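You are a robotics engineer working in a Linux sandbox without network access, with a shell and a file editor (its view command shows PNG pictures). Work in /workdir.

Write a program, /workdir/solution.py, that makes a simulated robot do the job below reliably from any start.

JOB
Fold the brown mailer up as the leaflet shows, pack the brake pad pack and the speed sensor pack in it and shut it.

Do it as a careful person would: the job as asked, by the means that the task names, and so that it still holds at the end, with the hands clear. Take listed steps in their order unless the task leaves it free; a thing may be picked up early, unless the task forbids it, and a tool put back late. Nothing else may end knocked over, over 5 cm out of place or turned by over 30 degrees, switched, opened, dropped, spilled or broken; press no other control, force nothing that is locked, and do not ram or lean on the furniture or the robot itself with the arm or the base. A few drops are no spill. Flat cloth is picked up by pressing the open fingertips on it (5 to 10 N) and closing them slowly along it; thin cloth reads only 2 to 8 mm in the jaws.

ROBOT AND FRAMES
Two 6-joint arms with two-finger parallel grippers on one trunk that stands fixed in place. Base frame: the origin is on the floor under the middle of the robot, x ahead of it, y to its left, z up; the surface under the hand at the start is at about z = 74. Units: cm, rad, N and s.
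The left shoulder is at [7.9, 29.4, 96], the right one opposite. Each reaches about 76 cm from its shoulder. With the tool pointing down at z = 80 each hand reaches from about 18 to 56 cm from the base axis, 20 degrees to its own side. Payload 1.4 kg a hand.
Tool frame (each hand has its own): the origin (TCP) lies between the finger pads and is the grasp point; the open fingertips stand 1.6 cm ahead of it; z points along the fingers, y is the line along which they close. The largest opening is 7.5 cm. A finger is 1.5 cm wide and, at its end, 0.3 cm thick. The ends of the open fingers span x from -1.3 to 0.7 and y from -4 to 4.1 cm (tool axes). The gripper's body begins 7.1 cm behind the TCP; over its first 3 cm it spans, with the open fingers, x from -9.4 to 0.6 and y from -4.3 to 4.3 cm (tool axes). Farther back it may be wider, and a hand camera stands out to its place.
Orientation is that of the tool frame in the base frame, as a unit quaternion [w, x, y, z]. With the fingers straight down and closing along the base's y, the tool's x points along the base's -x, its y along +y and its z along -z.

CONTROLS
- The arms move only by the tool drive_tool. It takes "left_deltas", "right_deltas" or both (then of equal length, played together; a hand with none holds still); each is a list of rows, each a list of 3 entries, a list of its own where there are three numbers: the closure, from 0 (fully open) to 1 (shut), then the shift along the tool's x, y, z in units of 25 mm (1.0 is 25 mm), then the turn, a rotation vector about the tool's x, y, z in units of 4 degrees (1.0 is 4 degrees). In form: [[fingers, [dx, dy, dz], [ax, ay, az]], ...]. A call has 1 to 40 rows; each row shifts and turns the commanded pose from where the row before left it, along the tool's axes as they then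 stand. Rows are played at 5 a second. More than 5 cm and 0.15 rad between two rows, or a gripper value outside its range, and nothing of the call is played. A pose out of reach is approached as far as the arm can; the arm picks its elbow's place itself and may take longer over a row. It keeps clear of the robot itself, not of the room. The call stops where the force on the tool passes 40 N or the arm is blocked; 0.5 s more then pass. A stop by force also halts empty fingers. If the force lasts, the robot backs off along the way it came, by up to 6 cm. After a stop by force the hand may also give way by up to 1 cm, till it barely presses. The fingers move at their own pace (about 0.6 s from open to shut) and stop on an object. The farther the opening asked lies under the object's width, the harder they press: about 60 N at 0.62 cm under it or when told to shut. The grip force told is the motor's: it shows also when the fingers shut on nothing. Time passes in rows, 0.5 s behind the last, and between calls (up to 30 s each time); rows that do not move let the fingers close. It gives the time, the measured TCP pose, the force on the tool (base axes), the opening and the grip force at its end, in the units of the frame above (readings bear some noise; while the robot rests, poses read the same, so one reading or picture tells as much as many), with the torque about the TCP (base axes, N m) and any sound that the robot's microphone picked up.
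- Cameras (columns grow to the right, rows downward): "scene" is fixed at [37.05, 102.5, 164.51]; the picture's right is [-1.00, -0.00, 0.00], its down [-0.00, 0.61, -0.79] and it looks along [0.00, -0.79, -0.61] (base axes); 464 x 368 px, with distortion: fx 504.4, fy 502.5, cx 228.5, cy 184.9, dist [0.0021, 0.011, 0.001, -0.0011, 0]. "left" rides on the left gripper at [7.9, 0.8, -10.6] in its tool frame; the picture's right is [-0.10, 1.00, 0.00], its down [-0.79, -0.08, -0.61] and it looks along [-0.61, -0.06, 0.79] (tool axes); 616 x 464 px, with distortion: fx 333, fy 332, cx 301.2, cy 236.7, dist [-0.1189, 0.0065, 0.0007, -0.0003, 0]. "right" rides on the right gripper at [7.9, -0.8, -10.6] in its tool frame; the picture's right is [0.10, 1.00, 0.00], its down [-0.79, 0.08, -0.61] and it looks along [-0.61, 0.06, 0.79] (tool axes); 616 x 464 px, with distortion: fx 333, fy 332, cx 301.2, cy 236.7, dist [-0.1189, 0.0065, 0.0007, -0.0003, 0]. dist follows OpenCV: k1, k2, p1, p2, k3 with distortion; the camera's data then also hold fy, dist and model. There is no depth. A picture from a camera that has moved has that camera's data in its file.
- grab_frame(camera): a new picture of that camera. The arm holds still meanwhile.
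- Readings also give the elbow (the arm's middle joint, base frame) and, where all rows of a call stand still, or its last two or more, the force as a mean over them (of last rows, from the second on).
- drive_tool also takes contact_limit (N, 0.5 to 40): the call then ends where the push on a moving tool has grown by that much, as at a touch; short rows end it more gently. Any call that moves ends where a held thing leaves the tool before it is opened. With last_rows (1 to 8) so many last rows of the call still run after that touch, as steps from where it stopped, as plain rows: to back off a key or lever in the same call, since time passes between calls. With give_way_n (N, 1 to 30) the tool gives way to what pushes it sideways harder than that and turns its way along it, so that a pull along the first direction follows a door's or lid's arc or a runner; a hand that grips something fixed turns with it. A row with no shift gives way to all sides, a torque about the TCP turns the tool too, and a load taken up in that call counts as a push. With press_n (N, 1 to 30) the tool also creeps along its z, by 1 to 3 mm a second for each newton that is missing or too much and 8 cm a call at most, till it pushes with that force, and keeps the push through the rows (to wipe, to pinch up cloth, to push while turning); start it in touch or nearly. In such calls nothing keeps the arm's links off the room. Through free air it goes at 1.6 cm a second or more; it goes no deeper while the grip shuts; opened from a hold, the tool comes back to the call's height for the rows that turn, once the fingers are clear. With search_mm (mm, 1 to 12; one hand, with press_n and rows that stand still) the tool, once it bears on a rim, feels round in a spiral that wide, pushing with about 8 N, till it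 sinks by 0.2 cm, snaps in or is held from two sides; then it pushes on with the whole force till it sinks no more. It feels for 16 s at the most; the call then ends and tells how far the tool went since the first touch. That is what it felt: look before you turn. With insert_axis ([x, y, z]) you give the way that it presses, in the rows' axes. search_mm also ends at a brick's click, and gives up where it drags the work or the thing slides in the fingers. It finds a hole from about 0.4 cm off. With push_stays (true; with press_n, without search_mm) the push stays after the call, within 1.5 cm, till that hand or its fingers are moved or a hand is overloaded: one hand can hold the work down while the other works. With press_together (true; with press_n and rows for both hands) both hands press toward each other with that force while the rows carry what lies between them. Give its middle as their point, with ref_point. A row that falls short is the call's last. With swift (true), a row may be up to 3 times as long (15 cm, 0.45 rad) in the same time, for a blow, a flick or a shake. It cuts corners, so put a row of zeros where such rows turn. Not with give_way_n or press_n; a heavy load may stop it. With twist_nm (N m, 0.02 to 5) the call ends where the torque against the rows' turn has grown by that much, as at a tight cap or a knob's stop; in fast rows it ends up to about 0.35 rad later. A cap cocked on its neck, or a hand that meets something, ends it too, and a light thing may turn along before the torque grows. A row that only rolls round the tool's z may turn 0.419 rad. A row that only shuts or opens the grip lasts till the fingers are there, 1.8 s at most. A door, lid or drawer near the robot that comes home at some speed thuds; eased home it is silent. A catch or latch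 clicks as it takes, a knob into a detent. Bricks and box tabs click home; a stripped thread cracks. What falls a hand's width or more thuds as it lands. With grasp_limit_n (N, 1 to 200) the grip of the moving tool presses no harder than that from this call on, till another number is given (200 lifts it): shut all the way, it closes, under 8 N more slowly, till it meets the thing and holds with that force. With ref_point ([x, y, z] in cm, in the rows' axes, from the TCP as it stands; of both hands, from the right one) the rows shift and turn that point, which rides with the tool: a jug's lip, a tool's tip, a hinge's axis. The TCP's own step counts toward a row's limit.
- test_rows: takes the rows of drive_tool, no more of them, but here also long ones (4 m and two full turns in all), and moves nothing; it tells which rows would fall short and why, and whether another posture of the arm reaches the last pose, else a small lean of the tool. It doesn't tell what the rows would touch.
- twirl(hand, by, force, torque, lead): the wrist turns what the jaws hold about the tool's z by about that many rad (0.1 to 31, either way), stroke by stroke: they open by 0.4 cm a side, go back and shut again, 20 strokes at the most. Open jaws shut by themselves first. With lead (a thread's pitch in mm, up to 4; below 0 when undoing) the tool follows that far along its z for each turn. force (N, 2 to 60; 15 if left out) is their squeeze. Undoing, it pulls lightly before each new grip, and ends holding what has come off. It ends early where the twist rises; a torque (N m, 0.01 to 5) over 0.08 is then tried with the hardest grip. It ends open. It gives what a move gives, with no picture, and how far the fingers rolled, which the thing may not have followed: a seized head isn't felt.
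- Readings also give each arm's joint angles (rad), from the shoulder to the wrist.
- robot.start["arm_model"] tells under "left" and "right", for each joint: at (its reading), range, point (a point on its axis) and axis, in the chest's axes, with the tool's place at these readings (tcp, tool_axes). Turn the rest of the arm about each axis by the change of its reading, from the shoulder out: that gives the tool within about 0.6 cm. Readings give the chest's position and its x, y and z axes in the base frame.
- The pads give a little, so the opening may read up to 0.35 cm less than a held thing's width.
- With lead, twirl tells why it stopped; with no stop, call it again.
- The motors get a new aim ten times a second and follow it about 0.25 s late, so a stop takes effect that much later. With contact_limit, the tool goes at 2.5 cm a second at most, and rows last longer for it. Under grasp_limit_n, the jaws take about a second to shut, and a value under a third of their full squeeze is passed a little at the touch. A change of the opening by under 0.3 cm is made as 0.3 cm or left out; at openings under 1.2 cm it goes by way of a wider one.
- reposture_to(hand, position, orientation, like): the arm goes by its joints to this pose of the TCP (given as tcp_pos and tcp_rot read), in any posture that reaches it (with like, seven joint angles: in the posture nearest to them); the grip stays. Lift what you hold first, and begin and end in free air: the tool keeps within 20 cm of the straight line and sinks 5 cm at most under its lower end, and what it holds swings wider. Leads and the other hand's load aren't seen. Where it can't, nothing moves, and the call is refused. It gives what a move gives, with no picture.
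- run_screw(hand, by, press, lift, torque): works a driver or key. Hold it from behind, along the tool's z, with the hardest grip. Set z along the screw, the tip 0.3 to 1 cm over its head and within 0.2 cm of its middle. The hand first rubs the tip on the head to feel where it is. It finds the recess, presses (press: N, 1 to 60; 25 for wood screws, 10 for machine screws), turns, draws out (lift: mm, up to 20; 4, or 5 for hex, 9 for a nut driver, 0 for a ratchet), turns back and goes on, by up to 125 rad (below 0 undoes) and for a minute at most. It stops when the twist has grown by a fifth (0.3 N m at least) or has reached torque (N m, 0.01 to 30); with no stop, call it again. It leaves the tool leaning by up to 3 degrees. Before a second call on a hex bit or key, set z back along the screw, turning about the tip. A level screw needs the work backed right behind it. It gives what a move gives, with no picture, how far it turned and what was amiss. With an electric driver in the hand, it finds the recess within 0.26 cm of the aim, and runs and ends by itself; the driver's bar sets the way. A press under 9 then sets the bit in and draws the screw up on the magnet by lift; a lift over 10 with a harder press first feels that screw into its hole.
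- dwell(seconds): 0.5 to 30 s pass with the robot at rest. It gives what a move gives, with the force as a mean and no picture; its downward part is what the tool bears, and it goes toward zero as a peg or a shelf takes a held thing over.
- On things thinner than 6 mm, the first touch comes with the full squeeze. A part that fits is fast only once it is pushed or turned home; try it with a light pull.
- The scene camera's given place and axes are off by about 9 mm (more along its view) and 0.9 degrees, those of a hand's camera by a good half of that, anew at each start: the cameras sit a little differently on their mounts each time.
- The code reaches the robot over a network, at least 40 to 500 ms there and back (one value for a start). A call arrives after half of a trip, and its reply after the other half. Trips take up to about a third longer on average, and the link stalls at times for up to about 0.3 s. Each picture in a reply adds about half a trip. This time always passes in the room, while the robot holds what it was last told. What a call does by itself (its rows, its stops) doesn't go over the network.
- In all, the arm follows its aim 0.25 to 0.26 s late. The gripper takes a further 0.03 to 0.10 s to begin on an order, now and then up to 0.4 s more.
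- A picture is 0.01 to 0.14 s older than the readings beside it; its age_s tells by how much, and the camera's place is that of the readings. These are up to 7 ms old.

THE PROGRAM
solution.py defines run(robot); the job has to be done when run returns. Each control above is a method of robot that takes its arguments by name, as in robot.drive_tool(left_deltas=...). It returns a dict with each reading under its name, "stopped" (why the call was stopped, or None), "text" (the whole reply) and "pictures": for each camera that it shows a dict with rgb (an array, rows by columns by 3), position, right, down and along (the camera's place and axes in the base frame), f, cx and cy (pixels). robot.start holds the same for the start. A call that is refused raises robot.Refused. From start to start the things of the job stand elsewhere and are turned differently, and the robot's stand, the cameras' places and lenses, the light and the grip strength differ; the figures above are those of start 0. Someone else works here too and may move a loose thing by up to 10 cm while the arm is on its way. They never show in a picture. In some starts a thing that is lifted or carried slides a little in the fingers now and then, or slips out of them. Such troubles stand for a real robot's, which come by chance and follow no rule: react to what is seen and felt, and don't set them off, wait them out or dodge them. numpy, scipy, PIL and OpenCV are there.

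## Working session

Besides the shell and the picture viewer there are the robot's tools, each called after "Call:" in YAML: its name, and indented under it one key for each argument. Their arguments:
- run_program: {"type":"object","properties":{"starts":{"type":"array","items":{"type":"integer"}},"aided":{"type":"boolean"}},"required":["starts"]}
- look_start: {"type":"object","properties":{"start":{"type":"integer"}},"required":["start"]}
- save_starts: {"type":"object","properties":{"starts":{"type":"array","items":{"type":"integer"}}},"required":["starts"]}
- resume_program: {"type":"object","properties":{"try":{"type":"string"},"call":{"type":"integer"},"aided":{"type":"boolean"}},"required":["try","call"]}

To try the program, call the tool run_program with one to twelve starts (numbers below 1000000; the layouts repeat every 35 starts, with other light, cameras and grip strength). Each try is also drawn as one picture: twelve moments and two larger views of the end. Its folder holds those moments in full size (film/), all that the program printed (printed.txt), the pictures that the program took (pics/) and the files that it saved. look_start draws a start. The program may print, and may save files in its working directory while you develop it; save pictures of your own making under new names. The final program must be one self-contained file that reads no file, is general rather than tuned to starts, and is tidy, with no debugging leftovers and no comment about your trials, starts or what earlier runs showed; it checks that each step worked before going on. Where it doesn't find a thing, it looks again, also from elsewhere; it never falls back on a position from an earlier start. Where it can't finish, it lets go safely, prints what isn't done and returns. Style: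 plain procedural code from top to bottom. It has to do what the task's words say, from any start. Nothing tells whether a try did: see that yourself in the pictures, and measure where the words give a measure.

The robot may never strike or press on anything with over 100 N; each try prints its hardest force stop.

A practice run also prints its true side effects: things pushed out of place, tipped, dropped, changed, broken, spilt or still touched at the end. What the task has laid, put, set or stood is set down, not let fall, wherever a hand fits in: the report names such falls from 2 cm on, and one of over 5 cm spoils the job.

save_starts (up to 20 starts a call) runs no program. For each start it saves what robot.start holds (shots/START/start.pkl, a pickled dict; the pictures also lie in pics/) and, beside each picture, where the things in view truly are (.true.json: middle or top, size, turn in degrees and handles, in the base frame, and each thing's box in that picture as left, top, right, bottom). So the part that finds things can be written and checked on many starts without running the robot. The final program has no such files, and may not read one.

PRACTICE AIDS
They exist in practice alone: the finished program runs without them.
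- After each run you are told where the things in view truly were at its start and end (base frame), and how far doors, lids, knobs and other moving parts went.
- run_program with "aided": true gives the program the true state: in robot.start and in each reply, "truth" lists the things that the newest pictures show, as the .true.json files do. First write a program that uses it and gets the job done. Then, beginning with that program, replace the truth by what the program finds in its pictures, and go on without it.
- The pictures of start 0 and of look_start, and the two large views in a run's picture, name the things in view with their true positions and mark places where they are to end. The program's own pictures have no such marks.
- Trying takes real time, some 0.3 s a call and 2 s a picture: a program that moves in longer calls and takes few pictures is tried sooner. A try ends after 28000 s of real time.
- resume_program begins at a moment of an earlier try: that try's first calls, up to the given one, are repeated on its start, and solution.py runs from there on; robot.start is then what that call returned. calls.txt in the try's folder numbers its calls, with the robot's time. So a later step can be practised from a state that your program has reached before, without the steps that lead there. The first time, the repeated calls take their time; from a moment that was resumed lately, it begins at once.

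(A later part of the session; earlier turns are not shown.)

```bash
cd /workdir; cat src/e_plan.py src/f_cam.py
```

```text
# ---------------------------------------------------------------- choosing how the hands stand

UP = np.array([0.0, 0.0, 1.0])
FINGERS = 2 * len(FINGER)
TIPS = np.r_[np.tile(FINGER[:, 2] > -0.5, 2), np.zeros(len(BODY) + 11, bool)]
HULL = np.array([[0, 3.3, -0.4, 3.5], [0, -3.3, -0.4, 3.5], [-4.3, 0, -7.3, 8.5], [8.7, 0, -12.1, 3.5]])
SWAYING = ("lid", "tuck", "wing+", "wing-")
COARSE = np.r_[np.tile((FINGER[:, 2] > 1.2) | (FINGER[:, 2] < -2.5), 2), np.ones(len(BODY) + 11, bool)]


def to_room(point):
    origin, B = box_frame(S["box"])
    return origin + B @ np.asarray(point, float)


def to_mailer(points, box=None):
    origin, B = box_frame(S["box"] if box is None else box)
    return (points - origin) @ B


def pokes(toward, spread, tilts, best, step=30):
    """Tool axes that point down and, tilted, toward a heading or beside it, at any roll; with what each costs."""
    options = []
    for tilt in tilts:
        for aside in spread if tilt else [0]:
            R = turn("z", np.degrees(np.arctan2(toward[1], toward[0])) + aside) @ turn("y", -tilt) @ DOWN
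            options += [(R @ turn("z", roll), abs(tilt - best) / 150 + abs(aside) / 300) for roll in range(0, 360, step)]
    return options


def straddles(across, pitches, best=0.0):
    """Tool axes whose fingers close along a line, pitched about it; with what each costs."""
    across = unit(across)
    z = unit(across * across[2] - UP)
    return [(spin(across * np.radians(pitch)) @ frame(z, flip * np.cross(across, z)), abs(pitch - best) / 150)
            for pitch in pitches for flip in (1, -1)]


def clearance(centres, radii, at):
    """How clear an arm's balls are, at a stop, of the card, the table and the packs: 1 is ample, 0 touches.

    The fingertips may touch the panels that the stop names under touch, the whole fingers those under grip.
    """
    local, folds = to_mailer(centres, at.get("box")), dict(S["folds"], **at.get("folds", {}))
    finger = np.arange(len(radii)) < FINGERS
    ample, gap = np.where(finger, 0.5, 1.3), np.full(local.shape[:-1], 99.0)
    for name, near in gaps_to_card(local, folds):
        if name in at.get("clasp", ()):
            continue
        if name in at.get("grip", ()):
            near = near + 99 * finger
        elif name in at.get("touch", ()):
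            near = near + 99 * TIPS + 0.4 * finger
        elif name in SWAYING:
            near = near - at.get("sway", 0.1) * np.maximum(local[..., 2] - 3, 0)
        gap = np.minimum(gap, near)
    gap = np.min([gap, np.where(TIPS, 99, centres[..., 2] - TABLE), gap_to_things(centres)], 0)
    for name, pack in S["packs"].items():
        if name not in at.get("grip", ()):
            near = (centres - pack["at"]) @ turn("z", pack["yaw"]) - [0, 0, pack["size"][2] / 2]
            gap = np.minimum(gap, np.linalg.norm(np.maximum(np.abs(near) - pack["size"] / 2, 0), axis=-1) - 0.5)
    return ((gap - radii) / ample).min(-1)


def gap_to_body(hand, q):
    """How far the hull that the robot keeps round a hand is from its chest and shoulders."""
    p, R = forward(hand, q)
    centres = np.abs(p[..., None, :] + HULL[:, :3] @ np.swapaxes(R, -1, -2))
    chest = np.linalg.norm(np.maximum(centres - [14.6, 40, 85.3], 0), axis=-1)
    shoulder = np.linalg.norm(np.maximum(np.abs(centres - [6.8, 30, 92]) - [0, 0, 5], 0), axis=-1) - 3.7
    return (np.minimum(chest, shoulder) - HULL[:, 3]).min(-1)


def gap_between(a, a_radii, b, b_radii):
    a, b = a[..., COARSE, :], b[..., COARSE, :]
    squares = (a ** 2).sum(-1)[..., :, None] + (b ** 2).sum(-1)[..., None, :] - 2 * a @ np.swapaxes(b, -1, -2)
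    return (np.sqrt(np.maximum(squares, 0)) - a_radii[COARSE, None] - b_radii[COARSE]).min((-1, -2))


def rate(hand, way, options, keep):
    """The best of the options (axes, cost, shift) for a hand to go a way: (score, axes, shift, balls at each stop)."""
    axes, costs = np.array([o[0] for o in options]), np.array([o[1] for o in options])
    shifts = np.array([o[2] if len(o) > 2 else np.zeros(3) for o in options])
    postures, score = [], np.ones(len(options))
    for s in way:
        origin, B = box_frame(s.get("box", S["box"]))
        R = B @ s["R"] @ axes
        q, room = inverse(hand, origin + (s["tip"] + shifts @ s["R"].T) @ B.T - TIP * R[..., 2], R)
        postures.append(q)
        score = np.min([score, (room - 0.03) / 0.15, (gap_to_body(hand, q) - 0.8 - np.linalg.norm(s["force"]) / 8) / 2.5], 0)
    alive, balls = np.nonzero(score > 0)[0], []
    if not len(alive):
        return []
    for s, q in zip(way, postures):
        balls.append(arm_balls(hand, q[alive], s["opening"]))
        score[alive] = np.minimum(score[alive], clearance(*balls[-1], s))
    centres = np.stack([b[0] for b in balls], 1).astype(np.float32)
    order = [k for k in np.argsort(costs[alive] - score[alive])[:keep] if score[alive[k]] > 0]
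    return [dict(score=score[alive[k]], cost=costs[alive[k]], axes=axes[alive[k]], shift=shifts[alive[k]], balls=centres[k],
                 radii=balls[0][1]) for k in order]


def grips(inward, pitches, best=0.0):
    """Tool axes, in a flat panel's frame, that take it by its faces; with what each costs."""
    z = np.r_[inward, 0.0]
    return [(turn("z", p) @ frame(z, flip * np.cross(UP, z)), abs(p - best) / 150) for p in pitches for flip in (1, -1)]


def shifted(options, shifts):
    """Each of the options at each of some shifts (x, y, z, cost)."""
    return [(R, cost + shift[3], np.array(shift[:3], float)) for R, cost in options for shift in shifts]


def holding_way(way):
    return [stop([0, 0, 0.3], force=-20 * UP, folds=s.get("folds", {}), touch=s.get("under", ("base", "outer+", "outer-"))) for s in way]


def holds(spots):
    """Ways to press a closed hand on any of some spots (x, y, z, cost)."""
    return shifted([(R, np.arccos(-R[2, 2]) / 4) for R, _ in pokes([1, 0], range(0, 360, 30), (0, 15, 28, 40, 50), 0)[::2]], spots)


def standing(hand):
    """An arm where it is, in the form of a rated option."""
    centres, radii = arm_balls(hand, S[hand]["q"] + deflection(S[hand]["q"], S[hand]["errors"]), S[hand]["opening"])
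    return dict(score=1.0, cost=0.0, balls=centres[None], radii=radii)


def best_plan(way, options, other_way=None, other_options=None, hands=HANDS):
    """Which hand goes a way and how, and how the other goes its own (without one, it stays where it is); or None."""
    best, plan = -9.0, None
    for hand in hands:
        firsts = rate(hand, way, options, 40)
        seconds = rate(OTHER[hand], other_way, other_options, 250) if firsts and other_way else [standing(OTHER[hand])]
        count = min(len(way), len(other_way or way))
        for first in firsts if seconds else []:
            if first["score"] - first["cost"] <= best:
                break
            apart = gap_between(first["balls"][:count], first["radii"], np.array([s["balls"][:count] for s in seconds]), first["radii"]).min(1)
            score = np.minimum(np.minimum([s["score"] for s in seconds], (apart - 2.5) / 3.5), first["score"])
            total = np.where(score > 0, score - first["cost"] - [s["cost"] for s in seconds], -9)
            if total.max() > best:
                k = total.argmax()
                best, plan = total[k], dict(first, hand=hand, score=score[k], other=dict(seconds[k], hand=OTHER[hand]))
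    return plan


def choose(*ways, **hands):
    plan = best_plan(*ways, **hands)
    if plan is None:
        raise Hitch("the hands find no room for this")
    dev_plan(plan)
    return plan


def in_room(plan, way):
    """A way in the mailer's frame, as the chosen hand goes it."""
    stops = []
    for s in way:
        origin, B = box_frame(s.get("box", S["box"]))
        stops.append(dict(s, tip=origin + B @ (s["tip"] + s["R"] @ plan["shift"]), R=B @ s["R"] @ plan["axes"], force=(s["force"].reshape(2, 3) @ B.T).ravel()))
    return stops


def travel(hand, goal):
    """Goes to a stop through free air, by the joints, over or round whatever is in the way."""
    arm, other = S[hand], S[OTHER[hand]]
    if np.abs(arm["aim"] - arm["q"]).max() > 0.06 and not arm["force"].any():
        arm["aim"] = arm["q"] + np.clip(arm["aim"] - arm["q"], -0.5 * DRAG_DOWN, 0.5 * DRAG_UP)
    start, end = arm["q"], within_limits(joints_for(hand, goal["tip"] - TIP * goal["R"][:, 2], goal["R"])[0])
    obstacle = arm_balls(OTHER[hand], other["q"], other["opening"])
    opening = max(arm["asked"], goal["opening"])
    chance, best, t = np.random.default_rng(0), (-99.0, None), np.linspace(0, 1, 12)[:, None]
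    for attempt in range(80):
        lift = np.array([0, -0.12 * min(attempt, 3 + attempt % 3), 0, 0, 0, 0])
        vias = [within_limits(q + lift + chance.normal(0, [0.3, 0.15, 0.15, 0.2, 0.2, 0.3]) * (attempt > 5)) for q in (start, end)]
        corners = [start] + vias + [end]
        path = np.concatenate([a + (b - a) * t for a, b in zip(corners[:-1], corners[1:])])
        centres, radii = arm_balls(hand, path + deflection(start, arm["errors"]), opening)
        clear = np.min([clearance(centres, radii + arm["load"] * TIPS, {}) / 2.5,
                        gap_between(centres, radii, *obstacle) / 5, gap_to_body(hand, path) / 2.5], 0)
        tips = forward(hand, path)[0]
        needed = np.minimum(min(clear[0], 1) + np.linalg.norm(tips - tips[0], axis=1) / 8 - 0.15,
                            min(clear[-1], 1) + np.linalg.norm(tips - tips[-1], axis=1) / 8 - 0.15)
        margin = (clear - np.minimum(needed, 1)).min()
        if margin > best[0]:
            best = margin, corners
        if margin >= 0:
            break
    dev_travel(hand, attempt, best[0])
    route = []
    for a, b in zip(best[1][:-1], best[1][1:]):
        rows = int(np.ceil(max(np.linalg.norm(forward(hand, a)[0] - forward(hand, b)[0]) / 3.5, np.abs(a - b).max() / 0.125)))
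        route += [(a + (b - a) * k / rows, arm["asked"], np.zeros(6)) for k in range(1, rows + 1)]
    route.append((end, goal["opening"], np.zeros(6)))
    if not play({hand: against_friction(hand, route)}):
        raise Hitch("the %s arm was stopped on its way" % hand)
    if goal["exact"]:
        settle(hand, goal)


# ---------------------------------------------------------------- cameras

BRAKE, SENSOR = "brake pad pack", "speed sensor pack"
PACKS = {BRAKE: np.array([7.5, 4.8, 1.7]), SENSOR: np.array([8.5, 4.5, 1.7])}


def project(view, points):
    d = (np.asarray(points, float) - view["p"]) @ view["R"]
    depth = np.maximum(d[..., 2], 1e-3)
    x, y = d[..., 0] / depth, d[..., 1] / depth
    k1, k2, p1, p2 = view["dist"][:4]
    r2 = np.minimum(x * x + y * y, 2.6)
    k = 1 + k1 * r2 + k2 * r2 * r2
    u = view["f"] * (x * k + 2 * p1 * x * y + p2 * (r2 + 2 * x * x)) + view["cx"]
    v = view["fy"] * (y * k + p1 * (r2 + 2 * y * y) + 2 * p2 * x * y) + view["cy"]
    return np.clip(np.stack([u, v], -1), -1e4, 1e4)


def rays_through(view, uv):
    """The rays through pixels, in the camera's axes."""
    lens = np.array([[view["f"], 0, view["cx"]], [0, view["fy"], view["cy"]], [0, 0, 1.0]])
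    flat = cv2.undistortPoints(np.asarray(uv, float).reshape(-1, 1, 2), lens, view["dist"])[:, 0]
    return np.c_[flat, np.ones(len(flat))]


def sample(image, uv, outside=0.0):
    uv = np.asarray(uv, np.float32)
    if not uv.size:
        return uv[..., 0]
    return cv2.remap(image, uv[..., 0], uv[..., 1], cv2.INTER_LINEAR, borderValue=outside).reshape(uv.shape[:-1])


def mount(hand, errors):
    """The hand camera's place and axes in the tool frame."""
    along = unit([-0.609, -0.059 * SIDE[hand], 0.791])
    R = frame(along, [-0.097 * SIDE[hand], 0.995, 0.0])
    return np.array([7.9, 0.8 * SIDE[hand], -10.6]) + errors[6:9], spin(errors[9:12]) @ R


def camera_pose(view, errors):
    p, R = true_pose(view["hand"], view["q"], view["lag"], errors)
    at, axes = mount(view["hand"], errors)
    return p + R @ at, R @ axes


def arms_in(view):
    """Where the hand's own fingers and the other arm hide things in a picture."""
    hand, other = view["hand"], S[OTHER[view["hand"]]]
    at, axes = mount(hand, S[hand]["errors"])
    p, R = forward(hand, view["q"])
    own = (dict(view, p=p + R @ at, R=R @ axes), *arm_balls(hand, view["q"], view["opening"]), 0.3, LIMBS[:3])
    others = (view, *arm_balls(OTHER[hand], other["q"] + deflection(other["q"], other["errors"]), other["opening"]), 1.0, LIMBS)
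    mask, angles = np.zeros(view["layers"].shape[1:], np.uint8), np.arange(8) * np.pi / 4
    for eye, centres, radii, margin, limbs in (own, others):
        ring = np.c_[np.cos(angles), np.sin(angles)] @ eye["R"][:, :2].T
        for limb in limbs:
            limb = limb[(centres[limb] - eye["p"]) @ eye["R"][:, 2] > 3]
            if len(limb):
                uv = project(eye, centres[limb, None] + (radii[limb, None, None] + margin) * ring)
                cv2.fillConvexPoly(mask, cv2.convexHull(uv.reshape(-1, 2).astype(np.int32)), 1)
    return mask


def view_of(hand, picture):
    """A picture as layers of light, yellow and red, with the arm's posture and what the arms hide."""
    arm = S[hand]
    image = np.log(cv2.GaussianBlur(np.asarray(picture["rgb"], np.float32), (0, 0), 0.7) + 8)
    view = {"hand": hand, "q": arm["q"], "lag": arm["lag"], "opening": arm["opening"],
            "layers": np.stack([image.mean(2), image[..., 1] - image[..., 2], image[..., 0] - image[..., 1]]),
            "f": picture["f"], "fy": picture.get("fy", picture["f"]), "cx": picture["cx"], "cy": picture["cy"],
            "dist": np.array(picture.get("dist", [0.0] * 5), float)}
    coarse = view["layers"][:, ::4, ::4]
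    arm["whites"].append(np.median(coarse[:, coarse[0] >= np.percentile(coarse[0], 85)], axis=1))
    view["p"], view["R"] = camera_pose(view, arm["errors"])
    view["hidden"] = arms_in(view)
    return developed(view)


def developed(view):
    """Sets a view's colours against the table's white, and marks where it shows card."""
    whites = np.array(S[view["hand"]]["whites"])
    white = np.median(whites[whites[:, 0] > whites[:, 0].max() - 0.4], axis=0)
    light, yellow, red = view["layers"] - white[:, None, None]
    card = np.clip(yellow / 0.3, 0, 1) * ((red > -0.03) & (red < 0.65))
    paints = {BRAKE: opened((red - yellow > 0.33) & (light > -1.8), 2), SENSOR: opened((yellow < -0.25) & (red < -0.1), 2)}
    hidden = np.any([view["hidden"]] + [hull_of(largest(grown(paint, 7))) | grown(paint, 7) for paint in paints.values()], 0)
    clear = (~hidden | (cv2.erode(card, np.ones((3, 3))) > 0.6)).astype(np.float32)
    grid = np.mgrid[4:light.shape[1]:9, 4:light.shape[0]:9].reshape(2, -1).T
    votes = np.clip(3 * sample(card, grid) - 1.5, -0.5, 0.5) * sample(clear, grid)
    view["p"], view["R"] = camera_pose(view, S[view["hand"]]["errors"])
    return dict(view, light=light, yellow=yellow, red=red, card=card, paints=paints, clear=clear,
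                rays=rays_through(view, grid[votes != 0]), votes=votes[votes != 0])


def look(hand):
    """A view from a hand's camera, once its arm is at rest."""
    for _ in range(3):
        picture = listen(S["robot"].grab_frame(camera=hand))["pictures"][hand]
        p, R = forward(hand, S[hand]["q"])
        if np.linalg.norm(picture["position"] - p - R @ mount(hand, ERROR_MEAN)[0]) < 0.45:
            break
        wait(0.6)
    return view_of(hand, picture)


# ---------------------------------------------------------------- following the mailer in the pictures

def bounds_table():
    """The planes that bound the panels (owner, normal, limit), and points along their edges (owner, place, two normals)."""
    planes, edges = [], []
    for k, panel in enumerate(PANELS.values()):
        planes += [(k, *normal, 0, limit) for normal, limit in zip(panel["normals"], panel["limits"])]
        planes += [(k, 0, 0, 1, 2 * MID), (k, 0, 0, -1, 0)]
        for a, b, normal in zip(panel["corners"], np.roll(panel["corners"], -1, 0), panel["normals"]):
            count = int(np.linalg.norm(b - a) / 0.7)
            edges += [(k, *(a + (b - a) * (i + 0.5) / count), MID + face * MID, *normal, 0, 0, 0, face) for i in range(count) for face in (1, -1)]
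    return np.array(planes), np.array(edges)


PLANES, EDGES = bounds_table()
LINEAGE = np.eye(len(PANELS))
for _index, _panel in enumerate(PANELS.values()):
    if _panel["parent"]:
        LINEAGE[_index] += LINEAGE[list(PANELS).index(_panel["parent"])]
FOLDS = slice(3, 3 + len(PANELS))
ERRORS = {hand: slice(FOLDS.stop + k * len(ERROR_MEAN), FOLDS.stop + (k + 1) * len(ERROR_MEAN)) for k, hand in enumerate(HANDS)}
# How far joints and camera may be off in one picture alone, and how far an arm's errors may change between two looks.
JITTER = np.r_[0.001 + 0.5 * BACKLASH, [0.03] * 3, [0.0005] * 3]
DRIFT = np.r_[[0.0015] * 6, [0.0001] * 10, [0.05] * 3, [0.0001] * 3]


def placed(box, folds):
    """The panels' turns and shifts in the base frame."""
    origin, B = box_frame(box)
    places = list(folded(folds).values())[1:]
    return B @ np.array([R for R, _ in places]), origin + np.array([t for _, t in places]) @ B.T


def first_hits(eye, rays, R, t):
    """Which panel each ray from the eye meets first (-1: none), and at what multiple of its length."""
    owner = PLANES[:, 0].astype(int)
    normals = np.einsum("pij,pj->pi", R[owner], PLANES[:, 1:4])
    slope = (normals @ rays.T + 1e-12).astype(np.float32)
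    at = (PLANES[:, 4] + ((t[owner] - eye) * normals).sum(1)).astype(np.float32)[:, None] / slope
    spans = [(np.where(slope[owner == k] < 0, at[owner == k], 0).max(0), np.where(slope[owner == k] < 0, 1e9, at[owner == k]).min(0)) for k in range(len(R))]
    depth = np.array([np.where(enter < leave, enter, 1e9) for enter, leave in spans])
    return np.where(depth.min(0) < 1e9, depth.argmin(0), -1), depth.min(0)


def seen_edges(view, R, t):
    """The points of the panels' edges that should show in a picture."""
    owner = EDGES[:, 0].astype(int)
    points, side, face = np.einsum("nij,nkj->kni", R[owner], EDGES[:, 1:].reshape(-1, 3, 3))
    points = points + t[owner]
    rays, along, uv = points - view["p"], np.cross(side, face), project(view, points)
    out = np.cross(along, rays)
    keep = ((side * rays).sum(1) * (face * rays).sum(1) < 0) & (np.linalg.norm(out, axis=1) > 0.3 * np.linalg.norm(rays, axis=1))
    keep &= (rays @ view["R"][:, 2] > 3) & (sample(view["clear"], uv) > 0.9)
    out *= (np.sign((out * (side + face)).sum(1)) / np.linalg.norm(out, axis=1))[:, None]
    owner, points, rays, along, uv, out = [a[keep] for a in (owner, points, rays, along, uv, out)]
    pixel = rays @ view["R"][:, 2:] / view["f"]
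    inside = first_hits(view["p"], rays - 0.7 * pixel * out, R, t)[0]
    outside, beyond = first_hits(view["p"], rays + (3 * pixel + 0.1) * out, R, t)
    level = (np.abs((R[outside, :, 2] * R[owner, :, 2]).sum(1)) > 0.9) & (np.abs(((points - t[outside]) * R[outside, :, 2]).sum(1) - MID) < 0.6)
    keep = (inside == owner) & ((outside < 0) | (~level & ((beyond - 1) * np.linalg.norm(rays, axis=1) > -0.8)))
    across = (project(view, points + 0.01 * along) - uv)[:, ::-1] * [1, -1]
    across /= np.linalg.norm(across, axis=1)[:, None]
    gain = ((project(view, points + 0.01 * out) - uv) * across).sum(1)[:, None] / 0.01
    edges = dict(owner=owner, points=points, uv=uv, across=across * np.sign(gain), pull=out * np.abs(gain), rim=outside < 0)
    return {key: value[keep] for key, value in edges.items()}


def find_edges(view, edges, span):
    """How many pixels off its place each edge is found within a span, and how plain it is (0 to 1)."""
    steps = np.linspace(-1, 1, 33) * np.reshape(span, (-1, 1))
    half = np.maximum(1.5, np.reshape(span, (-1, 1)) / 16)
    inner, outer = [edges["uv"][:, None] + (steps + shift)[..., None] * edges["across"][:, None] for shift in (-half, half)]
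    card, clear = sample(view["card"], inner), sample(view["clear"], 2 * outer - inner) * sample(view["clear"], inner)
    rim = card - sample(view["card"], outer)
    shade = np.abs(sample(view["light"], inner) - sample(view["light"], outer)) * card * sample(view["card"], outer)
    plain = np.where(edges["rim"][:, None], rim, np.tanh(shade / 0.25)) * clear
    best = (plain * np.exp(-np.linspace(-1, 1, 33) ** 2)).argmax(1)[:, None]
    top, steps = np.take_along_axis(plain, best, 1), np.broadcast_to(steps, plain.shape)
    weight = np.maximum(plain - 0.6 * top, 1e-9) * (np.abs(steps - np.take_along_axis(steps, best, 1)) < 1.6 * half)
    return (weight * steps).sum(1) / weight.sum(1), np.clip(top[:, 0], 0, 1)


def likeness(views, box, folds, fine=True):
    """How well a state of the mailer explains some pictures."""
    R, t = placed(box, folds)
    total = 0.0
    for view in views:
        pick = slice(None, None, 1 if fine else 4)
        total += view["votes"][pick] @ (first_hits(view["p"], view["rays"][pick] @ view["R"].T, R, t)[0] >= 0)
        if fine:
            total += (find_edges(view, seen_edges(view, R, t), 2.5)[1] - 0.4).sum()
    return total


def belief():
    return np.r_[S["box"], [S["folds"][name] for name in PANELS], S["left"]["errors"], S["right"]["errors"]]


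def believe(x, spread):
    S.update(box=x[:3].copy(), folds={name: max(angle, -25 * ("ear" in name)) for name, angle in zip(PANELS, x[FOLDS])}, spread=spread)
    for hand in HANDS:
        S[hand]["errors"] = x[ERRORS[hand]].copy()


def slopes(view, errors, edges, box, R, t):
    """How the edges move in a picture with the mailer's pose, its folds and the arm's errors."""
    pull, points = edges["pull"], edges["points"]
    if "slopes" not in view:
        moved = [camera_pose(view, errors + 1e-4 * e) for e in np.eye(len(errors))]
        view["slopes"] = np.array([np.r_[p - view["p"], unspin(axes @ view["R"].T)] for p, axes in moved]).T / 1e-4
    hinges = t + np.einsum("kij,kj->ki", R, [panel["crease"] for panel in PANELS.values()])
    axes = np.einsum("kij,kj->ki", R, [panel["axis"] for panel in PANELS.values()])
    by_fold = np.einsum("nki,ki->nk", np.cross(points[:, None] - hinges, pull[:, None]), axes) * LINEAGE[edges["owner"]]
    by_heading = np.cross(points - box_frame(box)[0], pull)[:, 2]
    return np.c_[pull[:, :2], np.radians(np.c_[by_heading, by_fold])], -np.c_[pull, np.cross(points - view["p"], pull)] @ view["slopes"]


def fit(views, start, spread):
    """Fits the mailer and the arms' errors to the edges in some pictures, from a belief and its spread.

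    Gives the new belief, its spread, and the share of the mailer's outline that was found in its place.
    """
    size = len(start)
    prior = np.diag(np.r_[np.zeros(size), np.tile(JITTER, len(views))] ** 2)
    prior[:size, :size] = spread
    weights, change = np.linalg.inv(prior), np.zeros(len(prior))
    for shrink in (1, 0.55, 0.3, 0.15, 0.07, 0, 0):
        x = start + change[:size]
        R, t = placed(x[:3], dict(zip(PANELS, x[FOLDS])))
        rows = []
        for k, view in enumerate(views):
            own = slice(size + len(JITTER) * k, size + len(JITTER) * (k + 1))
            errors = x[ERRORS[view["hand"]]].copy()
            errors[:len(JITTER)] += change[own]
            view["p"], view["R"] = camera_pose(view, errors)
            edges = seen_edges(view, R, t)
            J = np.zeros((len(edges["rim"]), len(prior)))
            J[:, :FOLDS.stop], by_error = slopes(view, errors, edges, x[:3], R, t)
            J[:, ERRORS[view["hand"]]], J[:, own] = by_error, by_error[:, :len(JITTER)]
            span = np.maximum(shrink * np.minimum(2.5 * np.sqrt(((J @ prior) * J).sum(1)), 60), 3.5)
            off, plain = find_edges(view, edges, span)
            noise = np.hypot(np.maximum(0.7, span / 4), 0.06 * np.linalg.norm(edges["pull"], axis=1)) * np.where(edges["rim"], 1, 1.8)
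            rows.append(np.c_[off, noise, (plain > 0.3) & (edges["rim"] | (span < 8)), edges["rim"], J])
        rows = np.concatenate(rows)
        (off, noise, used, rim), J = rows[:, :4].T, rows[:, 4:]
        step = np.zeros(len(prior))
        for _ in range(4):
            w = used / (noise ** 2 + (off - J @ step) ** 2) / 4
            information = J.T @ (J * w[:, None]) + weights
            step = np.linalg.solve(information, J.T @ (w * off) - weights @ change)
        change += step
    found = (rim * used * (np.abs(off - J @ step) < 2 * noise)).sum()
    return start + change[:size], np.linalg.inv(information)[:size, :size], found / (rim.sum() + 10)


def loosened(stir, worked=()):
    """The belief's spread after the mailer may have been stirred, and some creases have been worked."""
    bends = [0.05 if name in S["fixed"] else 0.2 if name == "base" else stir * min(0.4 + S["folds"][name] / 8, 3) for name in PANELS]
    spread = S["spread"] + np.diag(np.r_[stir * np.array([0.7, 0.7, 2.5]), bends, DRIFT, DRIFT] ** 2)
    for creases in worked:
        together = 10.0 * np.isin(list(PANELS), creases)
        spread[FOLDS, FOLDS] += np.outer(together, together)
    return spread


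def fix(angles):
    """Notes creases that can no longer move."""
    S["fixed"].update(angles)
    S["folds"].update(angles)
    for name in angles:
        k = FOLDS.start + list(PANELS).index(name)
        S["spread"][k] = S["spread"][:, k] = 0


def searched(views, x):
    """The belief with the mailer wherever, near its last place, it covers the most card in some pictures."""
    x, folds = x.copy(), dict(zip(PANELS, x[FOLDS]))
    for step, reach in ((np.array([3.5, 3.5, 15]), (4, 4, 2)), (np.array([1.2, 1.2, 5]), (2, 2, 2))):
        boxes = x[:3] + step * (np.array(list(np.ndindex(*[2 * n + 1 for n in reach]))) - reach)
        x[:3] = max(boxes, key=lambda box: likeness(views, box, folds, fine=False))
    return x


def track(views, worked=None, stir=1.0):
    """Updates the belief from some pictures; each crease that was worked is sought among some angles. Says whether they fit."""
    worked = {creases: angles for creases, angles in (worked or {}).items() if creases not in S["fixed"]}
    start, spread = belief(), loosened(stir, worked)
    for lost in (False, True):
        if lost:
            for view in views:
                view["p"], view["R"] = camera_pose(view, S[view["hand"]]["errors"])
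            start, spread = searched(views, start), loosened(2.0, worked)
        x, after, share = fit(views, start, spread)
        if any(len(angles) for angles in worked.values()):
            folds = dict(zip(PANELS, x[FOLDS]))
            for creases, angles in worked.items():
                names = np.atleast_1d(creases).tolist()
                trials = [folds] + [dict(folds, **dict(zip(names, np.broadcast_to(angle, len(names))))) for angle in angles]
                folds = max(trials, key=lambda trial: likeness(views, x[:3], trial))
            x, after, share = fit(views, np.r_[x[:3], list(folds.values()), start[FOLDS.stop:]], spread)
        S["share"] = share
        if share > 0.6:
            believe(x, after)
            return True
    return False


FINGER_ENDS = np.array([[0.45, -3.9, TIP], [0.45, 3.9, TIP]])


def fit_fingers(hand, views):
    """Corrects the camera's place on a hand by where the open fingers end in its pictures, in which only they stay dark."""
    def ends_at(errors):
        return project(dict(views[0], **dict(zip("pR", mount(hand, errors)))), FINGER_ENDS).ravel()

    gray, ends = np.exp(np.percentile([view["light"] for view in views], 90, axis=0)).astype(np.float32), []
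    for u, v in ends_at(ERROR_MEAN).reshape(2, 2).astype(int):
        patch = cv2.resize(gray[v - 55:v + 75, u - 55:u + 55], None, fx=4, fy=4)
        ground, finger = np.percentile(patch, [70, 4])
        mask = cv2.morphologyEx((patch < finger + 0.45 * (ground - finger)).astype(np.uint8), cv2.MORPH_OPEN, np.ones((9, 9)))
        _, labels, stats, _ = cv2.connectedComponentsWithStats(mask)
        rows, columns = np.nonzero(labels == 1 + stats[1:, 4].argmax())
        ends += [u - 55.5 + (columns[rows < rows.min() + 10].mean() + 0.5) / 4, v - 55.5 + rows.min() / 4]
    errors, spread, J = S[hand]["errors"], S["spread"], np.zeros((4, len(S["spread"])))
    J[:, ERRORS[hand]] = np.array([ends_at(errors + 1e-4 * e) - ends_at(errors) for e in np.eye(len(errors))]).T / 1e-4
    gain = spread @ J.T @ np.linalg.inv(J @ spread @ J.T + 0.6 ** 2 * np.eye(4))
    believe(belief() + gain @ (ends - ends_at(errors)), spread - gain @ J @ spread)
```

```bash
cd /workdir; cat src/g_hands.py src/h_find.py src/j_place.py
```

```text
# ---------------------------------------------------------------- what every step needs

ALL = tuple(PANELS)
MARK = {1: "+", -1: "-"}


def posture_stop(hand, q):
    """The stop of an open hand at a posture that is given for the left arm, and mirrored for the right."""
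    p, R = true_pose(hand, np.array(q) * [SIDE[hand], 1, 1, 1, SIDE[hand], SIDE[hand]])
    return stop(p + TIP * R[:, 2], R, JAW)


def withdraw(hands=HANDS):
    """Takes hands to where they are out of the way and their cameras see the mailer."""
    for hand in hands:
        rest = posture_stop(hand, [0.45 + SIDE[hand] * np.clip(S["box"][1], -25, 25) / 45, 0.36, 1.85, 1.29, -1.03, 1.1])
        if np.linalg.norm(pose_of(hand)[0] - rest["tip"]) > 4:
            travel(hand, rest)


def free_hands():
    return [hand for hand in HANDS if np.linalg.norm(S[hand]["force"]) < 3]


def observe(worked=None, stir=1.0):
    """Brings the belief up to date with a picture from each hand that bears no load. Says whether they fit."""
    return track([look(hand) for hand in free_hands()], worked, stir)


def views_round(count):
    """Views of the mailer from postures that differ as much as they can."""
    views = []
    for hand in HANDS:
        withdraw([OTHER[hand]])
        options = [(R, 0, -15 * R[:, 2]) for R, _ in pokes([1, 0], range(0, 360, 30), (0, 25, 50), 0)]
        way, taken = [stop([0, 2, 4], opening=JAW)], [S[hand]["q"]]
        plans, other = rate(hand, way, options, 999), standing(OTHER[hand])
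        goals = [in_room(plan, way)[0] for plan in plans
                 if plan["score"] > 0.9 and gap_between(plan["balls"], plan["radii"], other["balls"], plan["radii"])[0] > 6]
        postures = np.array([inverse(hand, goal["tip"], goal["R"])[0] for goal in goals])
        for _ in range(count if goals else 0):
            k = np.linalg.norm((postures[:, None] - taken) * [2, 2, 2, 1, 1, 0.4], axis=2).min(1).argmax()
            taken.append(postures[k])
            travel(hand, goals[k])
            views.append(look(hand))
    withdraw()
    return views


def go(plan, way):
    if not move(plan["hand"], in_room(plan, way)):
        raise Hitch("the %s hand was held up" % plan["hand"])


def approach(plan, first):
    """The chosen hand comes to a stop and makes sure from there where the mailer is."""
    travel(plan["hand"], in_room(plan, [first])[0])
    before = S["box"].copy()
    if not observe(stir=0.5) or np.abs((S["box"] - before) * [1, 1, 0.3]).max() > 2.5:
        raise Hitch("the mailer is not where it was")


def follow(plan, way):
    approach(plan, way[0])
    go(plan, way[1:])


def press(plan, force):
    """Sets a closed hand on its spot and keeps it pressing there."""
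    follow(plan, [stop([0, 0, 4]), stop([0, 0, 1.1], exact=0.25), stop([0, 0, 0.3], step=0.3), stop([0, 0, 0.3], force=-force * UP)])


def let_go(hand, opening=0.0):
    """Takes the load off a hand, opens it if asked, and draws it back along its fingers or upward."""
    tip, R = pose_of(hand)
    move(hand, [stop(tip, R, S[hand]["asked"])])
    if opening:
        jaws(hand, opening, 3)
    away = -R[:, 2] if opening else unit(UP - R[:, 2])
    for back in (6.5, 4, 2):
        if joints_for(hand, tip + back * away - TIP * R[:, 2], R)[1] > 0:
            return move(hand, [stop(tip + back * away, R, S[hand]["asked"], step=2)])


def hands_off():
    """Sets down what is carried, and lets go of everything."""
    S.pop("hold", None)
    for hand in sorted(HANDS, key=lambda hand: np.linalg.norm(S[hand]["force"])):
        tip, R = pose_of(hand)
        if S[hand]["load"] and S[hand]["squeeze"] > 8:
            for height in np.arange(tip[2] - 1, TABLE, -1):
                lower = stop([*tip[:2], height], R, S[hand]["asked"], step=0.5, near=1.2)
                if joints_for(hand, lower["tip"] - TIP * R[:, 2], R)[1] < 0 or not move(hand, [lower]):
                    break
        S[hand]["load"] = 0.0
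        if tip[2] < TABLE + 22:
            let_go(hand, np.clip(S[hand]["asked"] + 1.4, 3, JAW))


def take_stock(worked):
    """Looks at what a step has done, if need be from other sides."""
    withdraw(free_hands())
    if not observe(worked):
        hands_off()
        anywhere = {name: range(0, 121, 8) for name in ALL[1:] if name not in S["fixed"]}
        if not track(views_round(3), {**worked, **anywhere}, 2.0):
            raise Hitch("the mailer is not to be seen")


def achieve(what, done, step, worked=None, tries=4):
    """Repeats a step until the pictures show that it is done; worked names the creases that it bends."""
    for _ in range(tries):
        if done():
            return
        try:
            step()
        except Hitch as hitch:
            print("%s: %s" % (what, hitch))
            hands_off()
        take_stock(worked or {})
        dev_step(what)
    if not done():
        raise Hitch("could not " + what)


def riding(name, point, folds, **more):
    """A stop that rides on a panel."""
    R, t = folded(dict(S["folds"], **folds))[name]
    return stop(R @ np.asarray(point, float) + t, R, folds=folds, **more)


# ---------------------------------------------------------------- finding things

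def from_above(views):
    """Maps of the table's plane: light, yellow, red, card, and whether it was seen."""
    total = np.zeros((5,) + GRID.shape[:2])
    for view in views:
        uv, rays = project(view, GRID), GRID - view["p"]
        ahead = rays @ view["R"][:, 2] > 0.55 * np.linalg.norm(rays, axis=-1)
        weight = ahead * (sample(view["clear"], uv) > 0.99) * (40 / np.linalg.norm(rays, axis=-1)) ** 6
        total += weight * np.array([sample(view[layer], uv) for layer in ("light", "yellow", "red", "card")] + [1 + 0 * weight])
    return total / (total[4] + 1e-9)


def look_round(headings):
    """Views from high up; each arm turns outward through some headings for as long as it sees the table go on."""
    def high(hand, heading, pitch):
        return posture_stop(hand, [heading, -0.2 * pitch, 1.68 - 0.6 * pitch, 1.46 - 0.2 * pitch, 0, 0])

    for hand in sorted(HANDS, key=lambda hand: SIDE[hand] * pose_of(hand)[0][1]):
        travel(hand, high(hand, headings[0], 0))
    views = []
    for hand in HANDS:
        for k, heading in enumerate(headings):
            ahead = ([6, 30] + np.outer(range(25, 50), [np.cos(heading), np.sin(heading)])) * [1, SIDE[hand]]
            light, _, _, _, seen = from_above(views)
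            if k and np.mean(((light > -0.9) * seen)[cell(ahead)]) < 0.25:
                break
            for pitch in (0.36, 0) if k % 2 else (0, 0.36):
                travel(hand, high(hand, heading, pitch))
                views.append(look(hand))
    return [developed(view) for view in views]


def find_blank(views):
    """The pose at which the flat blank's shape covers the most card, and how well it matches there."""
    _, _, _, card, seen = from_above(views)
    votes, found = (np.clip(4 * card - 2, -1, 1) * seen).astype(np.float32), []
    for heading in range(-180, 180, 4):
        shape = np.zeros((260, 260), np.float32)
        for panel in PANELS.values():
            corners = panel["corners"] @ turn("z", heading)[:2, :2].T
            cv2.fillPoly(shape, [(4 * corners[:, ::-1] + 130).astype(np.int32)], 1)
        shape = cv2.resize(shape, (65, 65), interpolation=cv2.INTER_AREA)
        match = cv2.filter2D(votes, -1, shape, borderType=cv2.BORDER_CONSTANT) / shape.sum()
        found.append((match.max(), *GRID.reshape(-1, 3)[match.argmax(), :2], heading))
    return np.array(max(found)[1:]), max(found)[0]


def map_table(views):
    """Notes how far each place is inside the table's edge, and how far from things that are no part of the job."""
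    light, yellow, red, _, seen = from_above(views)
    blank = np.min([gap for _, gap in gaps_to_card(to_mailer(GRID), FLAT)], 0) < 2.5
    plain = (light > -0.5) & (seen > 0.5) & (np.hypot(yellow, red) < 0.09)
    S["inside"] = -distance_out(hull_of(largest(opened(plain | blank & (yellow > 0.2), 5))))
    foreign = opened(~blank & (yellow > 0.12) & (yellow > red), 2)
    count, labels = cv2.connectedComponents(grown(foreign, 13).astype(np.uint8))
    things = [hull_of(foreign & (labels == k)) for k in range(1, count) if foreign[labels == k].sum() > 40]
    S["apart"] = distance_out(np.any(things + [0 * blank], 0)) - 4


def sight_pack(name, view, floor=TABLE, slack=0.1):
    """A pack's pose from the outline of its colour in a view, with by how many cm that misses."""
    pixels = np.argwhere(view["paints"][name])[:, ::-1]
    if len(pixels) < 40:
        return {"miss": 99}
    rays = rays_through(view, pixels) @ view["R"].T
    places = view["p"] + rays * ((floor + 1.5 - view["p"][2]) / np.minimum(rays[:, 2:], -0.01))
    near = (np.linalg.norm(places - view["p"], axis=1) < 90) & ((S["inside"][cell(places)] > -3) | (floor > TABLE))
    near &= near.any() and np.linalg.norm(places - np.median(places[near], 0), axis=1) < 9
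    if near.sum() < 40:
        return {"miss": 99}
    ways = np.array([np.cos(np.arange(24) * np.pi / 12), np.sin(np.arange(24) * np.pi / 12)])
    extent, middle = (pixels[near] @ ways).max(0) - 0.4, places[near].mean(0)
    pixel, sights = np.linalg.norm(middle - view["p"]) / view["f"], []

    def misses(x, size):
        corners = (np.array(list(np.ndindex(2, 2, 2))) - [0.5, 0.5, 0]) * size @ turn("z", x[3]).T + x[:3]
        return np.r_[((project(view, corners) @ ways).max(0) - extent) * pixel, 0.2 * (x[2] - floor) / slack]

    for size in (PACKS[name], PACKS[name][[0, 2, 1]]):
        for yaw in (0, 60, 120):
            best = least_squares(misses, [*middle[:2], floor, yaw], x_scale=[1, 1, 1, 15], max_nfev=15, args=(size,))
            sights.append({"at": best.x[:3], "yaw": best.x[3], "size": size, "miss": np.sqrt(np.mean(best.fun ** 2)) + pixel + 0.1 * (size[2] > 2)})
    return min(sights, key=lambda sight: sight["miss"])


def note_pack(name, views):
    """Notes where a pack lies, if one of some views shows it well; else it counts as lost."""
    sight = min([sight_pack(name, view) for view in views], key=lambda sight: sight["miss"])
    S["packs"].pop(name, None)
    if sight["miss"] < 0.8:
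        S["packs"][name] = sight
    return name in S["packs"]


SWEEPS = ((-0.8, -0.05, 0.7), (-0.45, 0.3, 1.05, 1.8))


def survey():
    """Finds the blank, the table and the packs, and with the blank as a gauge the arms' errors."""
    views, unknown = [], S["spread"]
    for headings in SWEEPS:
        views += look_round(headings)
        S["box"], match = find_blank(views)
        S["spread"] = unknown
        if match > 0.35 and track(views, stir=2.5):
            for hand in HANDS:
                fit_fingers(hand, [view for view in views if view["hand"] == hand])
            views = [developed(view) for view in views]
            map_table(views)
            if all([note_pack(name, views) for name in PACKS]):
                return
        S["box"] = np.array([200.0, 0, 0])
    raise Hitch("could not find the mailer and both packs")


# ---------------------------------------------------------------- where the mailer is folded

def corners_of(box, folds):
    R, t = placed(box, folds)
    return np.concatenate([np.c_[panel["corners"], 0 * panel["limits"]] @ R[k].T + t[k] for k, panel in enumerate(PANELS.values())])


def cleared(box):
    """A pose of the mailer, shifted as far as it takes to keep it off other things."""
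    for _ in range(12):
        corners = corners_of(box, S["folds"])
        gaps = gap_to_things(corners)
        if gaps.min() > 1.5:
            break
        box = box + np.r_[unit(box[:2] - corners[gaps.argmin(), :2]), 0]
    return box


def change_to(goal):
    return np.r_[goal[:2] - S["box"][:2], wrap(goal[2] - S["box"][2])]


def near_to(goal, slack):
    return np.linalg.norm(change_to(goal) * [1, 1, 0.35]) < slack


def passage(change, count, pivot=(0, 0, 0)):
    """The mailer's poses on its way through a change of place and heading, turning about a point of its own."""
    def swing(heading):
        return np.r_[(turn("z", heading) @ pivot)[:2], 0]

    start = S["box"]
    first, last = start + swing(start[2]), start + change + swing(start[2] + change[2])
    poses = [first + (last - first) * t for t in np.linspace(0, 1, count)]
    return [start] + [cleared(pose - swing(pose[2])) for pose in poses[1:]]


def walls_can_rise(box):
    """Whether the hands have room to raise the first walls of the blank at a pose."""
    kept = S["box"], S["packs"]
    S["box"], S["packs"] = box, {}
    plans = plan_walls()
    S["box"], S["packs"] = kept
    return bool(plans) and min(plan["score"] for plan in plans) > 0.55


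MIDDLE = np.array([0, 6.0, 0])


def choose_places():
    """Picks the pose for the blank's first folds and the place for all the rest, and notes the room that these need."""
    places = GRID[(GRID[..., 0] > 37) & (GRID[..., 0] < 52) & (np.abs(GRID[..., 1]) < 25)][:, :2]
    inside, apart = S["inside"][cell(places)], S["apart"][cell(places)]
    cost = np.abs(places[:, 0] - 42) / 2 + np.abs(places[:, 1]) / 6 + np.maximum(12 - inside, 0) + np.maximum(17 - apart, 0) / 2
    S["home"], trials = np.r_[places[cost.argmin()], -90], []
    for (x, y), room in zip(places, inside):
        for side in (1, -1) if x % 2 == y % 2 == 0 else ():
            box = np.array([x, y, 90 + 58 * side + 1.15 * y])
            crowded = max(2.5 - gap_to_things(corners_of(box, FLAT)).min(), 0) + max(15 - room, 0)
            effort = np.abs(change_to(box) * [0.05, 0.05, 0.02]).sum() + np.linalg.norm(box[:2] - S["home"][:2]) / 5
            trials.append((crowded + effort + max(-side * y, 0) / 3, *box))
    for _, *box in sorted(trials)[:40:2]:
        if walls_can_rise(np.array(box)):
            middles = [pose[:2] + (turn("z", pose[2]) @ MIDDLE)[:2] for pose in passage(change_to(np.array(box)), 9, MIDDLE)]
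            S["needed"] = middles[2:] + [S["home"][:2] + [0, y] for y in (-3, 3)]
            return np.array(box)
    raise Hitch("could not find room to fold the mailer")


SPOTS = np.array([(x * side, y, 0) for x, y in ((18, 0), (12, 0), (11, 8), (11, -8), (5, -8), (4, 3), (9, 17), (4, 24), (3, 14)) for side in (1, -1)], float)


def plan_drag(poses):
    """Where two fingertips press on the blank to take it through some poses; or None."""
    places = np.array([origin + SPOTS @ B.T for origin, B in map(box_frame, poses)])
    borne, options = S["inside"][cell(places)].min(0) > 2.5, []
    across = places[..., 1].mean(0) - places[:, borne, 1].mean()
    for hand in HANDS:
        options.append(holds([(*spot, abs(SIDE[hand] * y - 13) / 40) for spot, y in zip(SPOTS[borne], across[borne]) if SIDE[hand] * y > 4]))
    way = [stop([0, 0, 0.3], force=-7 * UP, box=pose, touch=ALL) for pose in poses]
    plan = all(options) and best_plan(way, options[0], way, options[1], hands=["left"])
    return plan if plan and plan["score"] > 0.2 else None


def drag_blank(goal):
    """Two fingertips press on the blank and slide it toward a pose, as far as they can in one stroke."""
    change = change_to(goal)
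    shares = [(shift, min(turning, 75 / max(abs(change[2]), 1))) for shift in (1, 0.6, 0.3, 0) for turning in (1, 0.6, 0.3, 0.15, 0)]
    for shift, turning in sorted(shares, key=lambda s: np.abs(change * [1 - s[0], 1 - s[0], 0.3 - 0.3 * s[1]]).sum())[:-1]:
        poses = passage(change * [shift, shift, turning], 6, MIDDLE)
        plan = plan_drag(poses)
        if plan:
            break
    else:
        raise Hitch("the hands cannot both reach the blank")
    dev_plan(plan)
    plans, aims = (plan, plan["other"]), {}
    for plan in plans:
        approach(plan, stop([0, 0, 5]))
    for plan in plans:
        go(plan, [stop([0, 0, 1.2]), stop([0, 0, 0.3], step=0.3), stop([0, 0, 0.3], force=-7 * UP)])
    rows = int(np.abs(change * [shift, shift, 0.3 * turning]).sum() / 5) + 2
    for plan in plans:
        way = in_room(plan, [stop([0, 0, 0.3], box=pose, rows=rows) for pose in poses])
        for before, after in zip(way[:-1], way[1:]):
            step = after["tip"] - before["tip"]
            after["force"] = np.r_[4.2 * step / (np.linalg.norm(step) + 0.2) - 7 * UP, 0, 0, 0]
        aims[plan["hand"]] = against_friction(plan["hand"], route_through(plan["hand"], way[1:]))
    play(aims)
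    S["box"] = poses[-1]
    for hand in HANDS:
        let_go(hand)
```

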